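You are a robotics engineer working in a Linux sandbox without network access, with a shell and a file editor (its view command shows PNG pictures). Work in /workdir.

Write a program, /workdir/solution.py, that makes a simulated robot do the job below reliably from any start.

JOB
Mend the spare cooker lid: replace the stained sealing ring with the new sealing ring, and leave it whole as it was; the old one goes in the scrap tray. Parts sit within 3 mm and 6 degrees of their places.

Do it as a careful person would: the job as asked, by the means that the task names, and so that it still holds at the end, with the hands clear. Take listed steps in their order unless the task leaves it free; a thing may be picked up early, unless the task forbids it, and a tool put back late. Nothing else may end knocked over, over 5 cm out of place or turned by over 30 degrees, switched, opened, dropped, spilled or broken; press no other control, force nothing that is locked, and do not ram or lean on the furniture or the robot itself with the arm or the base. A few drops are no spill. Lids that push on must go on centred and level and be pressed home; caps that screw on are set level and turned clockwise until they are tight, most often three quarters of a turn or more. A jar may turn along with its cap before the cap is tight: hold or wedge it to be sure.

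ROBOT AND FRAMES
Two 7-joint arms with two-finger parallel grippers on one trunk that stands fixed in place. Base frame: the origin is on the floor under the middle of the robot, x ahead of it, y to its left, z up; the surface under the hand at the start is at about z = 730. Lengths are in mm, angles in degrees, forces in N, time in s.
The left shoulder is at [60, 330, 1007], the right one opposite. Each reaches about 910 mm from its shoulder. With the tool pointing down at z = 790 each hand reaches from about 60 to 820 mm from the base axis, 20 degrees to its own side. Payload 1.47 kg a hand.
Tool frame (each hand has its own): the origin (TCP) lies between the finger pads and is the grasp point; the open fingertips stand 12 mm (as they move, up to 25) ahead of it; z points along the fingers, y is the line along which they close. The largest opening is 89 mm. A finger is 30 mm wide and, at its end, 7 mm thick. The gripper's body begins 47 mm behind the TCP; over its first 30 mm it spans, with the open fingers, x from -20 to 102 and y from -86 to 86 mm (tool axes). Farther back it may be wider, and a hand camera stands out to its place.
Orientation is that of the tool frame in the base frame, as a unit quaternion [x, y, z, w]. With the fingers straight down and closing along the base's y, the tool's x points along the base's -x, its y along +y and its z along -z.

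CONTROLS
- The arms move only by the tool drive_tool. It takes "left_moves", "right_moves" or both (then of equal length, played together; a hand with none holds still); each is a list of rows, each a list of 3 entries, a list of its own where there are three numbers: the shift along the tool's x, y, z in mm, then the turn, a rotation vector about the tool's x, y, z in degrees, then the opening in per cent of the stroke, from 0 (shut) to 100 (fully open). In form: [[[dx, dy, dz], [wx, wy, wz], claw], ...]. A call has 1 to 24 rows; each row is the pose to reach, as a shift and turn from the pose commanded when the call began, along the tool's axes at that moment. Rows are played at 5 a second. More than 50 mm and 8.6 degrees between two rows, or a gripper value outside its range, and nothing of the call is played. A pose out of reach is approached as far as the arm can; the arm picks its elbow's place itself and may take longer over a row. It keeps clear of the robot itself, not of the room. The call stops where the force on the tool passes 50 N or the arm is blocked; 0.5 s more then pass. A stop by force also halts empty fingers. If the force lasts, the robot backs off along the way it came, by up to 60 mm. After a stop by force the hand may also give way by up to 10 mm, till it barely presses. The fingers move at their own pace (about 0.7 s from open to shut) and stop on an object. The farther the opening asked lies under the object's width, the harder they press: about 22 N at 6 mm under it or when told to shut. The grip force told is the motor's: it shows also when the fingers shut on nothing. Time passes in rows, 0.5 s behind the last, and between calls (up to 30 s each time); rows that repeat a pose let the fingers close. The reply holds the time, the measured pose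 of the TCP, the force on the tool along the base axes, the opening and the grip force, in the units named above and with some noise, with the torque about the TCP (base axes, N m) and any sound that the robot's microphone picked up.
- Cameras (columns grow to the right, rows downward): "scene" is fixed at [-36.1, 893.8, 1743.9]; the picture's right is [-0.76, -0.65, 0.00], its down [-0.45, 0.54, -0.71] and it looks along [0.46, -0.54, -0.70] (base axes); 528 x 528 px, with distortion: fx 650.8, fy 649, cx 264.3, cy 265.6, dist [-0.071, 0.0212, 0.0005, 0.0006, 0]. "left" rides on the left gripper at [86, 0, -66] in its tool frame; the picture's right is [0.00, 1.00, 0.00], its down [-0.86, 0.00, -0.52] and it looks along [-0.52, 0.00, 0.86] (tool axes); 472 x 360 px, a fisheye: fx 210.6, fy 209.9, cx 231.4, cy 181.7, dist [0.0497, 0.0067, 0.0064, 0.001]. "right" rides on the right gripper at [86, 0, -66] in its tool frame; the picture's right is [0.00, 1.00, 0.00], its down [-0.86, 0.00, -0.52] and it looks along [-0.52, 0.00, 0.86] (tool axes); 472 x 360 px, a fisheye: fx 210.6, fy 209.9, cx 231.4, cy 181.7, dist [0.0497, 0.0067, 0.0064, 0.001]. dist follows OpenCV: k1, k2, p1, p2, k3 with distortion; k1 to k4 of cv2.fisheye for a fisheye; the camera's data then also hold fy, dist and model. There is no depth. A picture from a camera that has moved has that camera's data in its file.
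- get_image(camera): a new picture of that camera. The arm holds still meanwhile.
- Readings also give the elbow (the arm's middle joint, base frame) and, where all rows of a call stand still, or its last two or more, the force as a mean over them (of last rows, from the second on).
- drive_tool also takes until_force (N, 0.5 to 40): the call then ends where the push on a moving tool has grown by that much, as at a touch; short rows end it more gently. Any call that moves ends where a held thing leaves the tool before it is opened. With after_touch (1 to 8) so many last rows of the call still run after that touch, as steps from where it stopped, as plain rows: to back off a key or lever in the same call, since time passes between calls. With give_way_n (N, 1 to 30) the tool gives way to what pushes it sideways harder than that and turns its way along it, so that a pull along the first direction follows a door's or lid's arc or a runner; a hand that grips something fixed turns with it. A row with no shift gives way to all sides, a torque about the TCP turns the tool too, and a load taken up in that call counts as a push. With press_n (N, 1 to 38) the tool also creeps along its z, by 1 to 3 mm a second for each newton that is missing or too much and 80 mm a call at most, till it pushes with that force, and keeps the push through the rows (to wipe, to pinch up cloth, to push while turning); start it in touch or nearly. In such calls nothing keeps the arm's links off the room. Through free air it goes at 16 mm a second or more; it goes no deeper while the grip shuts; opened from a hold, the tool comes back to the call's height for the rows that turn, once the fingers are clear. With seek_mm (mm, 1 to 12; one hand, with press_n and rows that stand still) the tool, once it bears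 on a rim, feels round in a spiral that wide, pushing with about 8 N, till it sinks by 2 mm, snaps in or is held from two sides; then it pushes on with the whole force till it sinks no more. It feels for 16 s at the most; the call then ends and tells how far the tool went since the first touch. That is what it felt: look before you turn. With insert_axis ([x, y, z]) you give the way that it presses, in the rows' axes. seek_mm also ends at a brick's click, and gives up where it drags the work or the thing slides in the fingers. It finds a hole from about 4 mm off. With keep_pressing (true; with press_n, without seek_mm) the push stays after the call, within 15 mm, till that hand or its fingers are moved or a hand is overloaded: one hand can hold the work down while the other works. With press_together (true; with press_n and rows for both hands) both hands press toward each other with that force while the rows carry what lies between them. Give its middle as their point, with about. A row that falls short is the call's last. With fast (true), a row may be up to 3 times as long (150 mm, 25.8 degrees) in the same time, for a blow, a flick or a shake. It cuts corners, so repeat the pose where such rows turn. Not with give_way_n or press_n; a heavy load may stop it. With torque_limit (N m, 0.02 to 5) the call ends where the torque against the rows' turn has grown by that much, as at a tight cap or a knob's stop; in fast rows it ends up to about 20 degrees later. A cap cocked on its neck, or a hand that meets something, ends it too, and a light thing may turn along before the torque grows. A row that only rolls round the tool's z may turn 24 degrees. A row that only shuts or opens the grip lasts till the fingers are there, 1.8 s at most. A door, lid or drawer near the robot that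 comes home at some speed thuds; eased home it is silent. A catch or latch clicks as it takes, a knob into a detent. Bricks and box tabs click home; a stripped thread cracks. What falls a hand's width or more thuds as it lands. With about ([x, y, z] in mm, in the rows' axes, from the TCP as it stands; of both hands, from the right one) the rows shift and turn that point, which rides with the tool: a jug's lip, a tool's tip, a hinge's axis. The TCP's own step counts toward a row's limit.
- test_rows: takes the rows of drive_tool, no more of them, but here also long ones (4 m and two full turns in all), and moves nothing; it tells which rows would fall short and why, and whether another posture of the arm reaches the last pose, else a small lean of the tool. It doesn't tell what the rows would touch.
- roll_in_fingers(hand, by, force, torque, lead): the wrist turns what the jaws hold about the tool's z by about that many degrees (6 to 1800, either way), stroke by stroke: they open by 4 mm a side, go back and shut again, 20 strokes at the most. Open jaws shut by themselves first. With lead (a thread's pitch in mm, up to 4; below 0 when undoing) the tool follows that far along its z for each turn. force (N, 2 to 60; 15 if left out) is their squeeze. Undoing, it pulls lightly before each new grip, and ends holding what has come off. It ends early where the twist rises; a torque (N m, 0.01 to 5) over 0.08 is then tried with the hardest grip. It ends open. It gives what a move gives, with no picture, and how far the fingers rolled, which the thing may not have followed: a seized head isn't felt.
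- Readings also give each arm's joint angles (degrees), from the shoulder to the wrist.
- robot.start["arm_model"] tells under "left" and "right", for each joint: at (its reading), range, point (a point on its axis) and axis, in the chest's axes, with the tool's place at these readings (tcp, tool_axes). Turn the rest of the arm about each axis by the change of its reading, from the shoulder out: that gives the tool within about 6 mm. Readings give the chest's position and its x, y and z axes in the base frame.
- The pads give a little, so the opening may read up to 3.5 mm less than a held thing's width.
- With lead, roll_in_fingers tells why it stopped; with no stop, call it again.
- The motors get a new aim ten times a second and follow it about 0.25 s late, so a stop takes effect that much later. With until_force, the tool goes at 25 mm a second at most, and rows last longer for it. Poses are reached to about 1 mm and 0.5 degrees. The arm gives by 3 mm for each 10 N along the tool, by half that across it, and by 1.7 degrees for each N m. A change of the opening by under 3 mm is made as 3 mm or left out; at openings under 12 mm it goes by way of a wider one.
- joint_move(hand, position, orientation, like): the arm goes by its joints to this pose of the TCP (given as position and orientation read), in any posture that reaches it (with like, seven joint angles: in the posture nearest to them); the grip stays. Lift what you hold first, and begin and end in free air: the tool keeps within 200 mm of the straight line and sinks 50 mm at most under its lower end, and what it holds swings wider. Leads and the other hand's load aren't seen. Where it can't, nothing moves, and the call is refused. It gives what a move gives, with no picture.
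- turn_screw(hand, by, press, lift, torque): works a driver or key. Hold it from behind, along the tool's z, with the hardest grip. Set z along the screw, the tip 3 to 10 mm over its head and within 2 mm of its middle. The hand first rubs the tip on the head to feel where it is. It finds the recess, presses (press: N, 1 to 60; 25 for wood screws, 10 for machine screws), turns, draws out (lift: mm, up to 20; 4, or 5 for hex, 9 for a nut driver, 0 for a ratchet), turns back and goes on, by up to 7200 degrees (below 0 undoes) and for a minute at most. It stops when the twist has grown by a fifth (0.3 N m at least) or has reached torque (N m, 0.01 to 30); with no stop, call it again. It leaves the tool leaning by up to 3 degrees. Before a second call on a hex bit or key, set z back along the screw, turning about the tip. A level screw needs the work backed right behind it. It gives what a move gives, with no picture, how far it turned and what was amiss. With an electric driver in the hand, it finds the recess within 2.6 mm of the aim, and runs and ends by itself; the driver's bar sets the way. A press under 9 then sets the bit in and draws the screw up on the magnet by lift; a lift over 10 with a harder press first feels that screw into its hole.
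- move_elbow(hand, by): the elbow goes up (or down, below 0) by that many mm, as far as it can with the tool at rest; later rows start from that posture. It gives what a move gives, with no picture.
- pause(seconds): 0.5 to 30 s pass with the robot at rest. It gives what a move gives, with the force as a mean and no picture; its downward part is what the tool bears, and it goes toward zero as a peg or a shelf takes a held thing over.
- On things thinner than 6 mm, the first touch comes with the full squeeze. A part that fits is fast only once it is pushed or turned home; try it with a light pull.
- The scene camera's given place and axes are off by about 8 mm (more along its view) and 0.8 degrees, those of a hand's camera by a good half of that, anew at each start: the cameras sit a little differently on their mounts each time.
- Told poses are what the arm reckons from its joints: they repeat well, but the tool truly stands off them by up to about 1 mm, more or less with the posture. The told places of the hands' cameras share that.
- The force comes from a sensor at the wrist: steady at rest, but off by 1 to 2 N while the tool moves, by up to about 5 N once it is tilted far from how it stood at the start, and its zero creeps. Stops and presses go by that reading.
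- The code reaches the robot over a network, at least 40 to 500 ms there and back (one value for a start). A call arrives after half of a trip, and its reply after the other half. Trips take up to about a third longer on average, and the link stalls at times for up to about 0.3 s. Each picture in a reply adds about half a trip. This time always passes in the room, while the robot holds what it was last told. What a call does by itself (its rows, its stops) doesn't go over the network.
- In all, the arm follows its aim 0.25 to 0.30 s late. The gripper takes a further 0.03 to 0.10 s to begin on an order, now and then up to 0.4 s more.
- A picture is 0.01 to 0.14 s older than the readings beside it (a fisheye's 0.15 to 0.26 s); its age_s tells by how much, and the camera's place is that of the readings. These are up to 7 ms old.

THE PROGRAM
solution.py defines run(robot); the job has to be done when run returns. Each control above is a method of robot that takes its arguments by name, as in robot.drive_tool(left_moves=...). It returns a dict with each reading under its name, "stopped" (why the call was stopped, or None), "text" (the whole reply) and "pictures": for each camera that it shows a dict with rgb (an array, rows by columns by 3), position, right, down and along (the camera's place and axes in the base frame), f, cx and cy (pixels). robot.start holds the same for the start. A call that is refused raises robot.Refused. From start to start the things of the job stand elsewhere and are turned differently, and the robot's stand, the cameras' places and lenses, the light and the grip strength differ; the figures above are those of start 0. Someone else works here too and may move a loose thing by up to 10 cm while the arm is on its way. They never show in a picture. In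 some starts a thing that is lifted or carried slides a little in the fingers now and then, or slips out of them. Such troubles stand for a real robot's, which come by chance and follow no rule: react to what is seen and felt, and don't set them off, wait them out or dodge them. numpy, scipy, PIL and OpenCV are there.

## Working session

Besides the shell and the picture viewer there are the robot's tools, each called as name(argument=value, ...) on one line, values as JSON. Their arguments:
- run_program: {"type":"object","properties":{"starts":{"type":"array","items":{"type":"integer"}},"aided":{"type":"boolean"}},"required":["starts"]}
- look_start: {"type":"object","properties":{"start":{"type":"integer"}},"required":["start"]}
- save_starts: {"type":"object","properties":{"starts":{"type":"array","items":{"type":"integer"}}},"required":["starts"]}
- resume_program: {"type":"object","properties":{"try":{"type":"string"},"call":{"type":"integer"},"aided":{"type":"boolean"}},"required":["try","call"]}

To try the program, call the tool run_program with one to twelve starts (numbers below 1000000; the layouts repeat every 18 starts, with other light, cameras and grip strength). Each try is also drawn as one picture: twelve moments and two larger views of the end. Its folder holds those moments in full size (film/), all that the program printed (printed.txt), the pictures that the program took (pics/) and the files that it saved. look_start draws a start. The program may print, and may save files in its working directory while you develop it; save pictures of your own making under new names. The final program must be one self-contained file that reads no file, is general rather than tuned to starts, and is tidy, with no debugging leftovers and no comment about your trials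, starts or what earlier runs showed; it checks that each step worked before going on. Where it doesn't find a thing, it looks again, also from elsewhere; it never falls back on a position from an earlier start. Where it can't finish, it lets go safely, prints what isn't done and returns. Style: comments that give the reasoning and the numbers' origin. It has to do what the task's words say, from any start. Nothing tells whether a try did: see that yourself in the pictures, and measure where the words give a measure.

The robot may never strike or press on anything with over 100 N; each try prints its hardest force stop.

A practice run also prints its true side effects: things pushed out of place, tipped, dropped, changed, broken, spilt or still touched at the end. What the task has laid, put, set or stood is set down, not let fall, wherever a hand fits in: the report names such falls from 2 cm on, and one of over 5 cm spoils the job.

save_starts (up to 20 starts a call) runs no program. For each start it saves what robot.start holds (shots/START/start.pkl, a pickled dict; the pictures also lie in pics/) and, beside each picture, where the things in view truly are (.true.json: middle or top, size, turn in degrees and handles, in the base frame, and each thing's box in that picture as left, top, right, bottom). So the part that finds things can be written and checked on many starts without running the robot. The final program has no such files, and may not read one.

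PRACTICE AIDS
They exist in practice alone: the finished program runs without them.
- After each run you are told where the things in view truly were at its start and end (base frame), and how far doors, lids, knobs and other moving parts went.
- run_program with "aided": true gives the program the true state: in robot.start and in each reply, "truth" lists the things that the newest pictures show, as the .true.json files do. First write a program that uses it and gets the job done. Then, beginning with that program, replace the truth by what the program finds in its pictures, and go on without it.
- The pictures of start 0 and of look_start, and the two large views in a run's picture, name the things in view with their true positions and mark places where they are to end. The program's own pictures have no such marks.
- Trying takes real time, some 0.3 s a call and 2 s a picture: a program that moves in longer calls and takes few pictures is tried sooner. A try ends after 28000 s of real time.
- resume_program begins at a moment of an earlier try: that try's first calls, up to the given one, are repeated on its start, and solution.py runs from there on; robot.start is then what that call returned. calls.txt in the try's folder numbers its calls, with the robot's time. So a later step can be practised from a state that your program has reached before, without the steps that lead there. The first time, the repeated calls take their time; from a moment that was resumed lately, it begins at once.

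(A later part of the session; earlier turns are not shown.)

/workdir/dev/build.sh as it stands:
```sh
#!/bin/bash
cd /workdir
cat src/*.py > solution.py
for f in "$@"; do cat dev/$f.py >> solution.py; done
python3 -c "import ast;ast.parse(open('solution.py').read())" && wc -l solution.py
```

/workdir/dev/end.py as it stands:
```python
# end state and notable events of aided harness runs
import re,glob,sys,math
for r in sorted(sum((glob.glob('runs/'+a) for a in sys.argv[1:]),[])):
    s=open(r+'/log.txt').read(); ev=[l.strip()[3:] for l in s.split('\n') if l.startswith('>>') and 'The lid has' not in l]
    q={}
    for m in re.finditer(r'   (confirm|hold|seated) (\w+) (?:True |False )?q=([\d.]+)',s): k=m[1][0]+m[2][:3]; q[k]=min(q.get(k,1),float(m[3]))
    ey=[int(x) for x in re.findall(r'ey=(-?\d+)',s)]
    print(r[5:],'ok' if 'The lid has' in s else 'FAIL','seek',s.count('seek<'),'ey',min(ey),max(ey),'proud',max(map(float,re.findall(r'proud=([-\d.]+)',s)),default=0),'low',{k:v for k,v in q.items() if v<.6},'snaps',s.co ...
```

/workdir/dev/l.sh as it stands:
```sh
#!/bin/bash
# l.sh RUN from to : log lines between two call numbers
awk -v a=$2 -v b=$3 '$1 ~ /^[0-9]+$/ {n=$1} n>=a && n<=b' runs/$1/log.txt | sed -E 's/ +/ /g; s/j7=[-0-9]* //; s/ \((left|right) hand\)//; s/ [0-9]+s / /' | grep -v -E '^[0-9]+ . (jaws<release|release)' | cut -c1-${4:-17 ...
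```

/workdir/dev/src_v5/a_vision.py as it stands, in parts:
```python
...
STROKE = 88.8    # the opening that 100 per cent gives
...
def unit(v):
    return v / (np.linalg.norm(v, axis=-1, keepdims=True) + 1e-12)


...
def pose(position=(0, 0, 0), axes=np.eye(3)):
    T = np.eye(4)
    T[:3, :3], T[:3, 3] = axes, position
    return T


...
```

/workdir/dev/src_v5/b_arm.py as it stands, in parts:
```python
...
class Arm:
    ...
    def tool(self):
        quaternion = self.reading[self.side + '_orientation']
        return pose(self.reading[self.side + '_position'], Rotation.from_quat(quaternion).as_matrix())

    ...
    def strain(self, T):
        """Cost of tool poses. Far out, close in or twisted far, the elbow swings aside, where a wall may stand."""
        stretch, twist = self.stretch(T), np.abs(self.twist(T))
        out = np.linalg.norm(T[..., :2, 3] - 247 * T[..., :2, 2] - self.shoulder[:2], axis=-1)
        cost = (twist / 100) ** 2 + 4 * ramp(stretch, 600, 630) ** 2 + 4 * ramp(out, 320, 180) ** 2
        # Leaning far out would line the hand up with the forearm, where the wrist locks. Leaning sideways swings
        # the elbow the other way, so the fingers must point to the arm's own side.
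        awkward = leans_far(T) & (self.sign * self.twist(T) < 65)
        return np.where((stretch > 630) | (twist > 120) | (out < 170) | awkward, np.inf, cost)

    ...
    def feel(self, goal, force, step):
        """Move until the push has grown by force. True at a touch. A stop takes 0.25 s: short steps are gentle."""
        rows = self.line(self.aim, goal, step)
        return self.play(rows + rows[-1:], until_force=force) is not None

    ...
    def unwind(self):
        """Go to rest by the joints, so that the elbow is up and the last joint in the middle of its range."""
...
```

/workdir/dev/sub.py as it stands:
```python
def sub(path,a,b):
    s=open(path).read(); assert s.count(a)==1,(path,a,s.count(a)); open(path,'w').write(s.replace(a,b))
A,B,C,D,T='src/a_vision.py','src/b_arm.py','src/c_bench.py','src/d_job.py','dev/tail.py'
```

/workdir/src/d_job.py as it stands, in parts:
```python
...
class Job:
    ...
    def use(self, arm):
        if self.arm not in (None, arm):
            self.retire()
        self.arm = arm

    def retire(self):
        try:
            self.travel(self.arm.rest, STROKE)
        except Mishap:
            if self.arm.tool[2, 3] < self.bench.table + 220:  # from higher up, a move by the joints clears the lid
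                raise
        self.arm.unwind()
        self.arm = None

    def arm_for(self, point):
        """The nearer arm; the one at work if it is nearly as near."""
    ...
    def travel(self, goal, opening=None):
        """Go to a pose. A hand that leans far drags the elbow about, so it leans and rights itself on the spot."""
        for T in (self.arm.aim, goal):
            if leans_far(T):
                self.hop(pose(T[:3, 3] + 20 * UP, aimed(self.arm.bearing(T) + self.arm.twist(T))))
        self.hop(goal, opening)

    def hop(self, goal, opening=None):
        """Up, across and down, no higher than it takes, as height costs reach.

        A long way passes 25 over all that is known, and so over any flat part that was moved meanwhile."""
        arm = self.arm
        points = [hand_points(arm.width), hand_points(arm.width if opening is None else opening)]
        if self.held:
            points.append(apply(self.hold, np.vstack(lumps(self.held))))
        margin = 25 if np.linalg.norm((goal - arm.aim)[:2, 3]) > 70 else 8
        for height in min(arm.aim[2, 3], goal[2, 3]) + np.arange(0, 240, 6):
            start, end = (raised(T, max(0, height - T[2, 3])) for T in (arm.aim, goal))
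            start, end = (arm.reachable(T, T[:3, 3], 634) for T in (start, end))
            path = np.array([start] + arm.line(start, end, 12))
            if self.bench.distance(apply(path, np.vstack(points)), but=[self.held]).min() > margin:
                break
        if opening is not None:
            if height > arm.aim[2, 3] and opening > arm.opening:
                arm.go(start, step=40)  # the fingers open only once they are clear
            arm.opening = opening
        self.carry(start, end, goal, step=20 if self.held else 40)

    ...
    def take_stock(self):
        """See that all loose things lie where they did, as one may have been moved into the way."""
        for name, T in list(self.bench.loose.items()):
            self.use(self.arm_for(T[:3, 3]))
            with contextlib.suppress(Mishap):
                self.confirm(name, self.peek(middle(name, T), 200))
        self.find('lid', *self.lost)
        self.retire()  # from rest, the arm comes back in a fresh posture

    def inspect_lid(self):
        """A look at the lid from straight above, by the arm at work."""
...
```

```bash
cd /workdir && sed -n 462,630p runs/028_start0/log.txt | sed -E 's/ +/ /g; s/j7=[-0-9]* //; s/ \((left|right) hand\)//; s/ [0-9]+s / /' | grep -v -E 'pic peek<(examine|sightings)<search $' | cut -c1-170 | head -120
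```

```text
356 l feel<take p=473.9,-124.4,759.8 f=-0.4,0.1,0.2 w=43.9 t=0 ey=215 sp=89 
357 l jaws<take p=473.8,-124.4,759.9 f=-0.4,0.3,0.2 w=30.0 t=0 ey=215 sp=89 vent:474,-125,740/-36/0
358 l take p=474.2,-125.3,771.5 f=-0.3,0.3,-0.1 w=30.0 t=0 ey=217 sp=88 vent:474,-126,751/-36/0
359 pic take 
 hold vent True q=0.96 0.4,0.0,29.7 err=0.5,0.4,0.5 dyaw=-54.0 tilt=0.0/0
360 l hop<travel p=579.7,110.4,892.4 f=-0.3,-0.3,0.8 w=30.0 t=30 ey=305 sp=32 vent:590,111,875/10/30
361 l jaws p=579.7,110.3,892.5 f=-0.2,-0.3,1.0 w=40.0 t=30 ey=305 sp=32 vent:571,165,749/45/147
362 l jaws p=579.7,110.3,892.5 f=-0.3,-0.4,0.9 w=0.0 t=30 ey=305 sp=32 vent:579,150,739/55/180
363 l jaws<check_held p=579.7,110.3,892.5 f=-0.2,-0.4,0.9 w=38.9 t=30 ey=305 sp=32 
>> DROPPED vent it is not in the hand
364 l hop<travel p=598.2,110.7,964.5 f=-0.3,0.2,0.2 w=88.3 t=0 ey=317 sp=51 
 recognise vent 1 q=0.39 err=-137.7,178.8,6.2 dyaw=162.7 tilt=90.0/180
 recognise vent 1 q=0.44 err=-6.4,212.3,6.2 dyaw=-138.8 tilt=90.0/180
 recognise vent 1 q=0.38 err=-129.4,189.9,6.2 dyaw=-176.7 tilt=90.0/180
 recognise vent 1 q=0.33 err=18.9,-48.2,83.2 dyaw=129.4 tilt=90.0/180
366 l hop<travel p=557.3,407.4,810.2 f=-0.3,0.1,0.3 w=88.3 t=0 ey=409 sp=57 
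368 l hop<travel p=525.4,359.7,809.0 f=-0.5,0.0,0.2 w=88.3 t=0 ey=366 sp=28 
370 l hop<travel p=563.3,316.6,809.2 f=-0.5,0.4,0.3 w=88.3 t=0 ey=347 sp=21 
 recognise vent 3 q=0.43 err=-6.4,207.7,7.3 dyaw=-166.7 tilt=78.5/180
372 l hop<travel p=429.1,374.2,808.9 f=-0.5,0.1,0.4 w=88.3 t=0 ey=331 sp=4 
374 l hop<travel p=393.9,328.6,809.4 f=-0.4,0.2,0.3 w=88.3 t=0 ey=298 sp=32 
376 l hop<travel p=428.7,283.3,809.3 f=-0.5,0.4,0.3 w=88.3 t=0 ey=315 sp=9 
 recognise vent 3 q=0.21 err=-135.8,178.5,6.2 dyaw=-77.8 tilt=90.0/180
378 l hop<travel p=601.5,84.5,898.4 f=-0.5,0.1,0.2 w=88.3 t=0 ey=363 sp=123 
379 l hop<travel p=608.5,75.7,902.7 f=-0.4,0.0,0.2 w=88.3 t=0 ey=356 sp=121 
381 l hop<travel p=568.0,57.0,903.1 f=-0.4,0.2,0.1 w=88.3 t=0 ey=336 sp=99 
383 l hop<travel p=575.2,13.5,903.5 f=-0.4,0.2,0.5 w=88.3 t=0 ey=288 sp=68 
385 l hop<travel p=678.2,129.6,886.1 f=-0.6,0.1,0.5 w=88.3 t=0 ey=355 sp=102 
387 l hop<travel p=638.9,102.0,885.9 f=-0.3,0.1,0.2 w=88.3 t=0 ey=337 sp=91 
389 l hop<travel p=634.4,42.8,886.4 f=-0.4,0.1,0.3 w=88.3 t=0 ey=284 sp=61 
 recognise vent 3 q=0.46 err=102.4,-64.4,83.2 dyaw=158.9 tilt=90.0/180
391 l hop<travel p=623.8,108.6,964.3 f=-0.3,0.1,0.3 w=88.3 t=0 ey=340 sp=84 
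 recognise vent 1 q=0.36 err=-134.3,190.6,6.2 dyaw=129.5 tilt=90.0/180
 recognise vent 1 q=0.40 err=-10.0,215.0,6.2 dyaw=-160.8 tilt=90.0/180
 recognise vent 1 q=0.43 err=-25.3,218.1,6.2 dyaw=-158.0 tilt=90.0/180
 recognise vent 1 q=0.34 err=-136.9,186.2,6.2 dyaw=-58.8 tilt=90.0/180
 recognise vent 1 q=0.33 err=19.0,-47.7,83.2 dyaw=136.8 tilt=90.0/180
393 l hop<travel p=538.1,412.1,809.2 f=-0.4,0.1,0.2 w=88.3 t=0 ey=469 sp=118 
395 l hop<travel p=506.7,363.6,809.6 f=-0.4,0.2,0.2 w=88.3 t=0 ey=401 sp=63 
397 l hop<travel p=544.8,322.0,809.2 f=-0.6,0.2,0.3 w=88.3 t=0 ey=382 sp=54 
 recognise vent 3 q=0.42 err=-27.1,214.3,2.6 dyaw=-160.2 tilt=102.6/180
399 l hop<travel p=554.0,409.7,809.1 f=-0.5,0.1,0.3 w=88.3 t=0 ey=480 sp=129 
401 l hop<travel p=522.0,361.4,809.1 f=-0.4,0.1,0.4 w=88.3 t=0 ey=412 sp=74 
403 l hop<travel p=559.7,318.1,809.7 f=-0.5,0.2,0.3 w=88.3 t=0 ey=386 sp=60 
 recognise vent 3 q=0.24 err=-8.2,216.1,6.2 dyaw=-132.4 tilt=90.0/180
405 l hop<travel p=402.7,108.0,963.9 f=-0.4,0.0,0.1 w=88.3 t=0 ey=270 sp=72 
 recognise vent 1 q=0.51 err=-252.7,478.1,6.2 dyaw=138.5 tilt=90.0/180
407 l hop<travel p=341.7,511.5,808.9 f=-0.3,-0.2,0.3 w=88.3 t=0 ey=332 sp=5 
409 l hop<travel p=322.5,479.3,808.9 f=-0.4,0.1,0.3 w=88.3 t=0 ey=296 sp=27 
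411 l hop<travel p=372.4,478.0,809.4 f=-0.5,0.2,0.3 w=88.3 t=0 ey=321 sp=20 
 recognise vent 3 q=0.00 err=-262.6,492.2,-8.6 dyaw=-139.6 tilt=38.4/180
413 l hop<travel p=624.1,330.5,963.9 f=-0.5,0.2,0.4 w=88.3 t=0 ey=397 sp=67 
 recognise vent 1 q=0.41 err=-133.2,89.5,6.2 dyaw=170.8 tilt=90.0/180
 recognise vent 1 q=0.47 err=-125.2,132.3,6.2 dyaw=-74.6 tilt=90.0/180
 recognise vent 1 q=0.45 err=-86.6,53.7,6.2 dyaw=-115.7 tilt=90.0/180
 recognise vent 1 q=0.41 err=13.5,-62.2,83.2 dyaw=-73.8 tilt=90.0/180
415 l hop<travel p=446.9,329.4,809.5 f=-0.7,0.3,0.4 w=88.3 t=0 ey=343 sp=14 
417 l hop<travel p=406.8,288.6,809.6 f=-0.5,0.1,0.2 w=88.3 t=0 ey=240 sp=88 
419 l hop<travel p=435.8,238.5,808.7 f=-0.6,0.2,0.2 w=88.3 t=0 ey=161 sp=160 
 recognise vent 3 q=0.36 err=-126.0,129.6,15.1 dyaw=-144.7 tilt=64.2/180
421 l hop<travel p=492.8,251.2,809.1 f=-0.5,0.0,0.3 w=88.3 t=0 ey=252 sp=61 
422 l hop<travel p=493.5,250.3,809.3 f=-0.6,-0.1,0.3 w=88.3 t=0 ey=251 sp=62 
424 l hop<travel p=447.0,217.6,809.4 f=-0.5,0.1,0.3 w=88.3 t=0 ey=245 sp=68 
426 l hop<travel p=472.7,171.5,839.5 f=-0.6,0.3,0.3 w=88.3 t=0 ey=163 sp=146 
 recognise vent 3 q=0.21 err=-87.7,51.8,6.2 dyaw=-145.4 tilt=90.0/180
428 l hop<travel p=350.7,329.9,1217.2 f=-0.4,0.1,0.1 w=88.3 t=0 ey=249 sp=81 
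429 l unwind<retire p=349.5,329.7,1217.3 f=-0.8,0.2,0.5 w=88.3 t=0 ey=331 sp=1 J=[0.3, -28.0, -0.2, 101.1, 0.0, 107.0, -14.8]
430 r hop<travel p=624.9,-108.7,964.7 f=0.1,-0.3,0.6 w=88.8 t=0 ey=-281 sp=18 
 recognise vent 1 q=0.73 err=-345.9,-573.9,6.2 dyaw=-110.7 tilt=90.0/180
 recognise vent 1 q=0.51 err=18.3,-42.1,83.2 dyaw=158.1 tilt=90.0/180
432 r hop<travel p=300.8,-226.7,808.9 f=0.3,-0.6,0.2 w=88.8 t=0 ey=-333 sp=28 
434 r hop<travel p=303.5,-239.8,809.2 f=0.2,-0.3,0.4 w=88.8 t=0 ey=-363 sp=8 
436 r hop<travel p=321.5,-314.7,809.7 f=0.3,-0.3,0.6 w=88.8 t=0 ey=-389 sp=55 
 recognise vent 3 q=0.24 err=-352.5,-583.5,3.4 dyaw=-145.2 tilt=57.7/180
438 r hop<travel p=350.0,-329.8,1217.7 f=0.3,-0.4,0.3 w=88.8 t=0 ey=-352 sp=22 
439 r unwind<retire p=350.0,-329.5,1217.5 f=0.2,-0.5,0.4 w=88.8 t=0 ey=-334 sp=3 J=[2.2, -28.0, -1.1, 101.1, -0.8, 106.9, -13.9]
440 l hop<travel p=604.7,155.5,886.0 f=-0.5,0.1,0.4 w=88.3 t=0 ey=288 sp=9 
442 l hop<travel p=554.4,126.5,886.2 f=-0.4,0.1,0.3 w=88.3 t=0 ey=276 sp=3 
444 l hop<travel p=569.5,70.7,885.8 f=-0.6,0.2,0.2 w=88.3 t=0 ey=240 sp=16 
 recognise vent 3 q=0.25 err=18.2,-39.1,83.2 dyaw=-137.1 tilt=90.0/180
446 l hop<travel p=404.6,330.6,964.9 f=-0.4,0.2,0.3 w=88.3 t=0 ey=387 sp=57 
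 recognise vent 1 q=0.62 err=-5.3,12.1,6.2 dyaw=-58.9 tilt=90.0/180
 recognise vent 1 q=0.41 err=-111.1,74.8,6.2 dyaw=-158.2 tilt=90.0/180
448 l hop<travel p=576.5,209.0,808.8 f=-0.5,0.1,0.4 w=88.3 t=0 ey=256 sp=37 
450 l hop<travel p=540.7,173.0,849.3 f=-0.5,0.2,0.3 w=88.3 t=0 ey=246 sp=46 
452 l hop<travel p=556.2,135.4,859.3 f=-0.4,0.2,0.4 w=88.3 t=0 ey=207 sp=74 
 recognise vent 3 q=0.43 err=-2.6,11.2,3.7 dyaw=-128.4 tilt=98.8/180
454 l hop<travel p=467.7,272.2,809.2 f=-0.4,0.1,0.3 w=88.3 t=0 ey=304 sp=15 
456 l hop<travel p=422.5,236.6,809.0 f=-0.4,0.3,0.4 w=88.3 t=0 ey=322 sp=3 
458 l hop<travel p=444.8,184.3,809.0 f=-0.5,0.2,0.2 w=88.3 t=0 ey=292 sp=11 
 recognise vent 3 q=0.40 err=-116.4,76.2,4.7 dyaw=-172.7 tilt=67.7/180
460 l hop<travel p=349.8,330.5,1217.1 f=-0.6,0.2,0.0 w=88.3 t=0 ey=450 sp=120 
461 l unwind<retire p=349.7,330.0,1217.0 f=-0.6,0.3,0.3 w=88.3 t=0 ey=331 sp=1 J=[0.7, -28.2, -0.4, 101.3, -0.3, 106.8, -14.8]
462 r hop<travel p=402.9,-107.1,965.1 f=0.1,-0.5,0.5 w=88.8 t=0 ey=-317 sp=19 
 recognise vent 1 q=0.37 err=-180.2,-695.9,0.9 dyaw=-145.0 tilt=0.0/180
464 r hop<travel p=417.4,-429.0,803.2 f=-0.1,-0.2,0.6 w=88.8 t=0 ey=-343 sp=0 
466 r hop<travel p=371.6,-432.0,803.7 f=0.3,-0.1,0.5 w=88.8 t=0 ey=-334 sp=1 
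468 r hop<travel p=398.1,-458.9,803.2 f=0.1,-0.7,0.6 w=88.8 t=0 ey=-346 sp=2 
 recognise vent 3 q=0.00 err=-185.4,-702.7,-10.1 dyaw=-146.9 tilt=37.8/180
470 r hop<travel p=623.5,-329.6,964.6 f=0.2,-0.5,0.5 w=88.8 t=0 ey=-330 sp=0 
 recognise vent 1 q=0.71 err=-346.5,-603.7,6.2 dyaw=-134.2 tilt=90.0/180
 recognise vent 1 q=0.31 err=-348.2,-609.6,6.2 dyaw=143.3 tilt=90.0/180
472 r hop<travel p=307.5,-234.7,809.4 f=0.5,-0.5,0.4 w=88.8 t=0 ey=-331 sp=25 
474 r hop<travel p=307.3,-248.2,809.2 f=0.2,-0.3,0.1 w=88.8 t=0 ey=-361 sp=8 
476 r hop<travel p=325.1,-324.8,808.8 f=0.4,-0.3,0.0 w=88.8 t=0 ey=-385 sp=54 
 recognise vent 3 q=0.32 err=-357.9,-610.5,-6.9 dyaw=35.2 tilt=125.1/180
478 r hop<travel p=306.1,-241.2,809.6 f=0.5,-0.3,0.2 w=88.8 t=0 ey=-326 sp=30 
480 r hop<travel p=308.8,-245.2,808.8 f=-0.2,-0.4,0.1 w=88.8 t=0 ey=-355 sp=3 
482 r hop<travel p=321.3,-330.4,809.3 f=0.2,-0.4,0.4 w=88.8 t=0 ey=-384 sp=54 
 recognise vent 3 q=0.33 err=-358.8,-612.3,-6.6 dyaw=-160.0 tilt=55.3/180
484 r hop<travel p=404.4,-330.3,964.0 f=-0.2,-0.5,0.4 w=88.8 t=0 ey=-350 sp=20 
>> gave up vent the vent shield is nowhere to be seen
```

```bash
cd /workdir && python3 - <<'E'
exec(open('dev/sub.py').read())
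sub(B,'''        out = np.linalg.norm(T[..., :2, 3] - 247 * T[..., :2, 2] - self.shoulder[:2], axis=-1)
''','''        wrist = T[..., :2, 3] - 247 * T[..., :2, 2]
        own, other = (np.linalg.norm(wrist - self.shoulder[:2] * [1, side], axis=-1) for side in (1, -1))
        out = np.minimum(own, other - 70)  # the wrist must also keep off the other arm
''')
sub(D,'''        try:
            self.travel(self.arm.rest, STROKE)
        except Mishap:
            if self.arm.tool[2, 3] < self.bench.table + 220:  # from higher up, a move by the joints clears the lid
                raise
        self.arm.unwind()
        self.arm = None
''','''        arm = self.arm
        try:
            self.travel(arm.rest, STROKE)
        except Mishap:  # from high up, a move by the joints clears the lid; lower down, the hand feels its way out
            if arm.tool[2, 3] < self.bench.table + 220:
                arm.feel(pose(80 * unit((arm.rest - arm.aim)[:3, 3])) @ arm.aim, 3, 4)
                raise
        arm.unwind()
        self.arm = None
''')
sub(D,'''        for name, T in list(self.bench.loose.items()):
''','''        self.use(None)  # from rest, the arm comes back in a fresh posture
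        for name, T in list(self.bench.loose.items()):
''')
sub(D,'''        self.retire()  # from rest, the arm comes back in a fresh posture

''','''
''')
E
sed -n '/def take_stock/,/def inspect_lid/p' src/d_job.py; grep -n "plan " runs/028_start{0,2,17}/log.txt | awk '{print $1,$3,$4,$5,$6,$8}' | grep -E 'lean=(8|9|10)[0-9]' ; python3 dev/end.py '028_*'; grep -h -c 'out of reach' runs/028_*/log.txt
```

```text
    def take_stock(self):
        """See that all loose things lie where they did, as one may have been moved into the way."""
        self.use(None)  # from rest, the arm comes back in a fresh posture
        for name, T in list(self.bench.loose.items()):
            self.use(self.arm_for(T[:3, 3]))
            with contextlib.suppress(Mishap):
                self.confirm(name, self.peek(middle(name, T), 200))
        self.find('lid', *self.lost)

    def inspect_lid(self):
runs/028_start0/log.txt:108: orange left twist=35>-24 lean=87 to=394,194,738
runs/028_start0/log.txt:135: orange left twist=68>69 lean=83 to=397,197,739
runs/028_start0/log.txt:284: orange left twist=67>69 lean=80 to=398,198,739
runs/028_start0/log.txt:340: orange left twist=70>69 lean=80 to=398,198,739
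runs/028_start2/log.txt:162: orange left twist=10>67 lean=80 to=518,158,738
runs/028_start2/log.txt:416: vent left twist=11>67 lean=80 to=517,157,741
runs/028_start17/log.txt:161: orange left twist=61>69 lean=80 to=478,277,738
028_start0 FAIL seek 0 ey -391 480 proud 0 low {} snaps 0 
028_start17 FAIL seek 0 ey -371 463 proud 0 low {'cven': 0.39, 'hven': 0.46} snaps 0 
028_start2 FAIL seek 0 ey -430 385 proud 0 low {'cbla': 0.58} snaps 0 
028_start9 FAIL seek 0 ey -351 395 proud 0 low {} snaps 0 
0
0
0
12
```

```bash
cd /workdir && dev/build.sh tail caps
```

```text
1629 solution.py
```

run_program(starts=[9,5,16,15], aided=true)

```text
start 9: the program ran to its end; ended at 887 s after 341 calls; force stops 0; side effects: pressed on wall window with the arm or base; picture: runs/029_start9/film.png
truly, at the start (base frame, mm): new sealing ring middle [452.0, 265.0, 738.0], turned -103.0 degrees; liner plate middle [550.0, -10.0, 814.0], turned -90.0 degrees; liner retaining cap middle [550.0, -10.0, 833.0], turned -90.0 degrees; vent shield middle [550.0, 46.0, 817.0], turned -90.0 degrees; float valve cap middle [590.0, -50.0, 815.0], turned -90.0 degrees; stained sealing ring middle [550.0, -10.0, 796.0], turned -90.0 degrees; scrap top [488.0, -319.0, 734.0], turned -84.0 degrees; spare cooker lid middle [550.0, -10.0, 787.0], turned -90.0 degrees; scrap tray middle [488.0, -319.0, 740.0], turned -84.0 degrees
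truly, at the end (base frame, mm): new sealing ring middle [452.0, 265.0, 738.0], turned -103.0 degrees; liner plate middle [550.0, -10.0, 814.0], turned -90.0 degrees; liner retaining cap middle [510.0, -59.0, 820.0], turned 155.0 degrees; vent shield middle [414.0, -164.0, 739.0], turned -122.0 degrees; float valve cap middle [374.0, 95.0, 738.0], turned 138.0 degrees; stained sealing ring middle [550.0, -11.0, 796.0], turned -90.0 degrees; scrap top [488.0, -319.0, 734.0], turned -84.0 degrees; scrap tray middle [488.0, -319.0, 740.0], turned -84.0 degrees; spare cooker lid middle [550.0, -10.0, 787.0], turned -90.0 degrees
retaining cap: stopped in row 7 (right hand): the arm was blocked (forearm on something outside); the commanded pose is now the measured one; trying again
retaining cap: stopped in row 7 (right hand): the arm was blocked (forearm on something outside); the commanded pose is now the measured one; trying again
retaining cap: stopped in row 8 (right hand): the arm was blocked (forearm on something outside); the commanded pose is now the measured one; trying again
retaining cap: stopped in row 3 (right hand): the arm was blocked (forearm on something outside); the commanded pose is now the measured one; trying again
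retaining cap: stopped in row 9 (right hand): the arm was blocked (forearm on something outside); the commanded pose is now the measured one; trying again
retaining cap: stopped in row 8 (right hand): the arm was blocked (forearm on something outside); the commanded pose is now the measured one; trying again
retaining cap: stopped in row 3 (right hand): the arm was blocked (forearm on something outside); the commanded pose is now the measured one; trying again
retaining cap: stopped in row 3 (right hand): the arm was blocked; the commanded pose is now the measured one; trying again
gave up black the retaining cap kept going wrong

start 5: the program ran to its end; ended at 1074 s after 434 calls; force stops 0; side effects: none; picture: runs/029_start5/film.png
truly, at the start (base frame, mm): new sealing ring middle [567.0, 293.0, 738.0], turned 20.0 degrees; liner plate middle [550.0, -10.0, 814.0], turned -90.0 degrees; liner retaining cap middle [550.0, -10.0, 833.0], turned -90.0 degrees; vent shield middle [550.0, 46.0, 817.0], turned -90.0 degrees; float valve cap middle [590.0, -50.0, 815.0], turned -90.0 degrees; stained sealing ring middle [550.0, -10.0, 796.0], turned -90.0 degrees; scrap top [633.0, -318.0, 734.0], turned -92.0 degrees; spare cooker lid middle [550.0, -10.0, 787.0], turned -90.0 degrees; scrap tray middle [633.0, -318.0, 740.0], turned -92.0 degrees
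truly, at the end (base frame, mm): new sealing ring middle [567.0, 293.0, 738.0], turned 20.0 degrees; liner plate middle [551.0, -9.0, 814.0], turned -91.0 degrees; liner retaining cap middle [346.0, 5.0, 740.0], turned -153.0 degrees; vent shield middle [658.0, -99.0, 739.0], turned -161.0 degrees; float valve cap middle [397.0, 198.0, 738.0], turned 71.0 degrees; stained sealing ring middle [550.0, -9.0, 796.0], turned -91.0 degrees; scrap top [633.0, -318.0, 734.0], turned -92.0 degrees; spare cooker lid middle [550.0, -9.0, 787.0], turned -91.0 degrees; scrap tray middle [633.0, -318.0, 740.0], turned -92.0 degrees
retaining cap: the retaining cap is not where it was; trying again
retaining cap: the retaining cap is not where it was; trying again
retaining cap: the retaining cap is not where it was; trying again

start 16: the program ran to its end; ended at 1147 s after 502 calls; force stops 0; side effects: none; picture: runs/029_start16/film.png
truly, at the start (base frame, mm): new sealing ring middle [600.0, 266.0, 738.0], turned -54.0 degrees; liner plate middle [550.0, -60.0, 814.0], turned -90.0 degrees; liner retaining cap middle [550.0, -60.0, 833.0], turned -90.0 degrees; vent shield middle [550.0, -4.0, 817.0], turned -90.0 degrees; float valve cap middle [590.0, -100.0, 815.0], turned -90.0 degrees; stained sealing ring middle [550.0, -60.0, 796.0], turned -90.0 degrees; scrap top [550.0, -354.0, 734.0], turned -102.0 degrees; scrap tray middle [550.0, -354.0, 740.0], turned -102.0 degrees; spare cooker lid middle [550.0, -60.0, 787.0], turned -90.0 degrees; leaflet middle [838.0, -152.0, 863.0], turned -83.0 degrees
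truly, at the end (base frame, mm): new sealing ring middle [600.0, 266.0, 738.0], turned -54.0 degrees; liner plate middle [549.0, -60.0, 814.0], turned -90.0 degrees; liner retaining cap middle [395.0, 158.0, 740.0], turned 112.0 degrees; vent shield middle [484.0, 135.0, 739.0], turned -124.0 degrees; float valve cap middle [404.0, 86.0, 738.0], turned -139.0 degrees; stained sealing ring middle [549.0, -60.0, 796.0], turned -90.0 degrees; scrap top [550.0, -354.0, 734.0], turned -102.0 degrees; spare cooker lid middle [549.0, -60.0, 787.0], turned -90.0 degrees
float valve cap: the float valve cap is not where it was; trying again

start 15: the program ran to its end; ended at 879 s after 380 calls; force stops 0; side effects: none; picture: runs/029_start15/film.png
truly, at the start (base frame, mm): new sealing ring middle [614.0, 411.0, 738.0], turned 104.0 degrees; liner plate middle [700.0, 90.0, 814.0], turned -90.0 degrees; liner retaining cap middle [700.0, 90.0, 833.0], turned -90.0 degrees; vent shield middle [700.0, 146.0, 817.0], turned -90.0 degrees; float valve cap middle [740.0, 50.0, 815.0], turned -90.0 degrees; stained sealing ring middle [700.0, 90.0, 796.0], turned -90.0 degrees; scrap top [712.0, -200.0, 734.0], turned -80.0 degrees; spare cooker lid middle [700.0, 90.0, 787.0], turned -90.0 degrees; scrap tray middle [712.0, -200.0, 740.0], turned -80.0 degrees
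truly, at the end (base frame, mm): new sealing ring middle [614.0, 411.0, 738.0], turned 104.0 degrees; liner plate middle [701.0, 89.0, 814.0], turned -90.0 degrees; liner retaining cap middle [831.0, 63.0, 740.0], turned 18.0 degrees; vent shield middle [518.0, -76.0, 739.0], turned -62.0 degrees; float valve cap middle [546.0, -8.0, 738.0], turned 157.0 degrees; stained sealing ring middle [699.0, 90.0, 796.0], turned -90.0 degrees; scrap top [712.0, -200.0, 734.0], turned -80.0 degrees; spare cooker lid middle [701.0, 89.0, 787.0], turned -90.0 degrees; leaflet middle [993.0, 5.0, 863.0], turned -89.0 degrees; scrap tray middle [712.0, -200.0, 740.0], turned -80.0 degrees
float valve cap: the fingers did not get hold of it; trying again
float valve cap: the fingers did not get hold of it; trying again
gave up black no hand fits around the retaining cap
```

```bash
cd /workdir && dev/l.sh 029_start9 290 341 200 | grep -v -E 'pic peek<(examine|sightings)<search $'
```

```text
290 pic set_down<take_off 
 confirm black q=1.00 err=1.2,0.3,0.9 dyaw=0.1 tilt=0.0/0
 plan black right twist=-9>17 lean=0 open=40 to=551,-10,824
291 r hop<travel p=309.8,85.2,792.3 f=0.0,0.5,0.1 w=40.1 t=0 ey=-261 sp=101 
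292 pic take 
 confirm black q=1.00 err=1.4,0.6,0.9 dyaw=0.1 tilt=0.0/0
293 r take p=310.1,85.7,782.5 f=0.2,0.5,0.5 w=40.1 t=0 ey=-257 sp=103 
294 r feel<take p=310.8,86.0,760.0 f=0.2,0.5,0.2 w=40.1 t=0 ey=-248 sp=107 
295 r jaws<take p=310.8,85.9,760.1 f=0.2,0.5,0.3 w=25.8 t=0 ey=-249 sp=107 
296 r take p=310.1,85.3,772.1 f=0.2,0.7,0.1 w=25.8 t=0 ey=-253 sp=105 black:309,85,752/-90/0
297 pic take 
 hold black True q=1.00 0.0,0.0,29.2 err=1.2,0.3,0.9 dyaw=0.1 tilt=0.0/0
298 r hop<travel p=487.8,-43.0,892.7 f=0.0,0.4,0.4 w=25.8 t=45 ey=-311 sp=32 black:499,-36,878/-98/45
299 r jaws p=487.8,-42.9,892.6 f=0.1,0.3,0.6 w=36.0 t=45 ey=-311 sp=32 black:509,-58,820/154/89
300 r jaws p=487.8,-42.9,892.6 f=0.0,0.3,0.6 w=0.0 t=45 ey=-311 sp=32 black:510,-59,820/155/86
301 r jaws<check_held p=487.8,-42.9,892.6 f=0.0,0.2,0.6 w=34.7 t=45 ey=-311 sp=32 
>> DROPPED black it is not in the hand
302 r hop<travel p=508.9,-29.6,965.3 f=0.0,0.6,0.1 w=88.7 t=0 ey=-365 sp=133 
 recognise black 1 q=0.52 err=-130.1,-181.0,-76.1 dyaw=121.8 tilt=90.0/86
 recognise black 1 q=0.41 err=85.1,-345.0,-76.1 dyaw=171.3 tilt=90.0/86
 recognise black 1 q=0.60 err=-334.1,-366.1,-76.1 dyaw=71.2 tilt=90.0/86
304 r hop<travel p=280.0,-188.2,808.1 f=0.1,0.4,0.3 w=88.7 t=0 ey=-474 sp=125 
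306 r hop<travel p=295.0,-205.7,808.0 f=0.2,0.5,0.1 w=88.7 t=0 ey=-531 sp=193 
308 r hop<travel p=302.6,-228.4,808.7 f=-0.1,0.8,0.0 w=88.7 t=0 ey=-554 sp=214 row 7: the arm was blocked (forearm on something outside) the right forearm leant on something, up to 108 N hardest press
>> retaining cap: stopped in row 7: the arm was blocked (forearm on something outside); the commanded pose is now the measured one; trying again
309 r hop<travel p=509.7,-31.2,965.6 f=0.1,0.5,0.2 w=88.7 t=0 ey=-363 sp=128 the right forearm leant on something, up to 48 N hardest press of base, trunk or arm so far: 103 N stops so far: 1 
 recognise black 1 q=0.54 err=-130.4,-180.9,-76.1 dyaw=109.9 tilt=90.0/86
 recognise black 1 q=0.60 err=-333.6,-367.0,-76.1 dyaw=69.9 tilt=90.0/86
 recognise black 1 q=0.40 err=87.6,-344.9,-76.1 dyaw=123.9 tilt=90.0/86
311 r hop<travel p=279.7,-188.1,807.8 f=0.2,0.3,0.1 w=88.7 t=0 ey=-472 sp=124 hardest press of base, trunk or arm so far: 103 N stops so far: 1 
313 r hop<travel p=294.6,-205.8,807.3 f=0.2,0.5,0.2 w=88.7 t=0 ey=-526 sp=188 hardest press of base, trunk or arm so far: 103 N stops so far: 1 
315 r hop<travel p=303.5,-230.7,807.4 f=0.2,0.5,0.2 w=88.7 t=0 ey=-542 sp=202 row 7: the arm was blocked (forearm on something outside) the right forearm leant on something, up to 94 N hardest press o
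>> retaining cap: stopped in row 7: the arm was blocked (forearm on something outside); the commanded pose is now the measured one; trying again
316 r hop<travel p=508.9,-30.0,964.8 f=0.2,0.6,0.2 w=88.7 t=0 ey=-356 sp=119 hardest press of base, trunk or arm so far: 103 N stops so far: 2 
 recognise black 1 q=0.48 err=-130.5,-179.7,-76.1 dyaw=111.5 tilt=90.0/86
 recognise black 1 q=0.41 err=86.6,-342.5,-76.1 dyaw=113.6 tilt=90.0/86
 recognise black 1 q=0.58 err=-334.8,-366.9,-76.1 dyaw=71.3 tilt=90.0/86
318 r hop<travel p=278.3,-188.7,807.5 f=0.4,0.5,0.2 w=88.7 t=0 ey=-467 sp=116 hardest press of base, trunk or arm so far: 103 N stops so far: 2 
320 r hop<travel p=294.2,-206.4,807.6 f=0.3,0.4,0.4 w=88.7 t=0 ey=-520 sp=180 hardest press of base, trunk or arm so far: 103 N stops so far: 2 
322 r hop<travel p=304.1,-238.9,807.7 f=0.3,0.6,0.2 w=88.7 t=0 ey=-550 sp=209 row 8: the arm was blocked (forearm on something outside) the right forearm leant on something, up to 120 N hardest press 
>> retaining cap: stopped in row 8: the arm was blocked (forearm on something outside); the commanded pose is now the measured one; trying again
323 r hop<travel p=306.0,-237.6,817.2 f=0.2,0.2,0.1 w=88.7 t=0 ey=-551 sp=208 row 3: the arm was blocked (forearm on something outside) the right forearm leant on something, up to 83 N hardest press o
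324 r feel<retire p=308.0,-238.1,826.6 f=0.2,0.6,0.4 w=88.7 t=1 ey=-551 sp=207 row 6: the arm was blocked (forearm on something outside) the right forearm leant on something, up to 100 N hardest press
>> retaining cap: stopped in row 3: the arm was blocked (forearm on something outside); the commanded pose is now the measured one; trying again
325 r hop<travel p=509.4,-30.3,965.9 f=0.2,0.5,0.0 w=88.7 t=0 ey=-351 sp=112 the right forearm leant on something, up to 20 N hardest press of base, trunk or arm so far: 115 N stops so far: 5 
 recognise black 1 q=0.52 err=-131.0,-180.5,-76.1 dyaw=109.6 tilt=90.0/86
 recognise black 1 q=0.59 err=-334.8,-367.2,-76.1 dyaw=70.1 tilt=90.0/86
 recognise black 1 q=0.38 err=86.4,-343.4,-76.1 dyaw=121.5 tilt=90.0/86
327 r hop<travel p=279.2,-189.3,808.5 f=0.3,0.5,0.3 w=88.7 t=0 ey=-460 sp=109 hardest press of base, trunk or arm so far: 115 N stops so far: 5 
329 r hop<travel p=294.1,-206.5,808.2 f=0.1,0.6,0.3 w=88.7 t=0 ey=-512 sp=171 hardest press of base, trunk or arm so far: 115 N stops so far: 5 
331 r hop<travel p=305.1,-242.7,807.5 f=0.1,0.6,0.4 w=88.7 t=1 ey=-552 sp=210 row 9: the arm was blocked (forearm on something outside) the right forearm leant on something, up to 108 N hardest press 
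>> retaining cap: stopped in row 9: the arm was blocked (forearm on something outside); the commanded pose is now the measured one; trying again
332 r hop<travel p=509.7,-31.4,967.0 f=0.2,0.4,0.2 w=88.7 t=0 ey=-356 sp=117 the right forearm leant on something, up to 55 N hardest press of base, trunk or arm so far: 115 N stops so far: 6 
 recognise black 1 q=0.49 err=-130.5,-180.8,-76.1 dyaw=121.7 tilt=90.0/86
 recognise black 1 q=0.41 err=85.6,-343.3,-76.1 dyaw=110.5 tilt=90.0/86
 recognise black 1 q=0.57 err=-334.4,-364.9,-76.1 dyaw=80.9 tilt=90.0/86
334 r hop<travel p=280.1,-187.9,807.6 f=0.1,0.5,0.3 w=88.7 t=0 ey=-464 sp=114 hardest press of base, trunk or arm so far: 115 N stops so far: 6 
336 r hop<travel p=290.3,-213.0,807.5 f=0.1,0.5,0.1 w=88.7 t=0 ey=-524 sp=180 hardest press of base, trunk or arm so far: 115 N stops so far: 6 
338 r hop<travel p=303.3,-241.6,808.1 f=-0.2,0.6,0.1 w=88.7 t=1 ey=-552 sp=209 row 8: the arm was blocked (forearm on something outside) the right forearm leant on something, up to 113 N hardest press
>> retaining cap: stopped in row 8: the arm was blocked (forearm on something outside); the commanded pose is now the measured one; trying again
339 r hop<travel p=305.5,-239.0,815.9 f=1.5,2.2,1.5 w=88.7 t=1 ey=-553 sp=209 row 3: the arm was blocked (forearm on something outside) the right forearm leant on something, up to 103 N hardest press 
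340 r feel<retire p=311.3,-246.3,847.8 f=0.1,0.3,0.1 w=88.7 t=2 ey=-553 sp=202 row 10: the arm was blocked (forearm on something outside) the right forearm leant on something, up to 107 N hardest pres
>> retaining cap: stopped in row 3: the arm was blocked (forearm on something outside); the commanded pose is now the measured one; trying again
341 r hop<travel p=313.7,-246.3,848.6 f=0.0,0.4,0.0 w=88.7 t=2 ey=-543 sp=193 row 3: the arm was blocked the right forearm leant on something, up to 80 N hardest press of base, trunk or arm so far: 11
>> retaining cap: stopped in row 3: the arm was blocked; the commanded pose is now the measured one; trying again
>> gave up black the retaining cap kept going wrong
```

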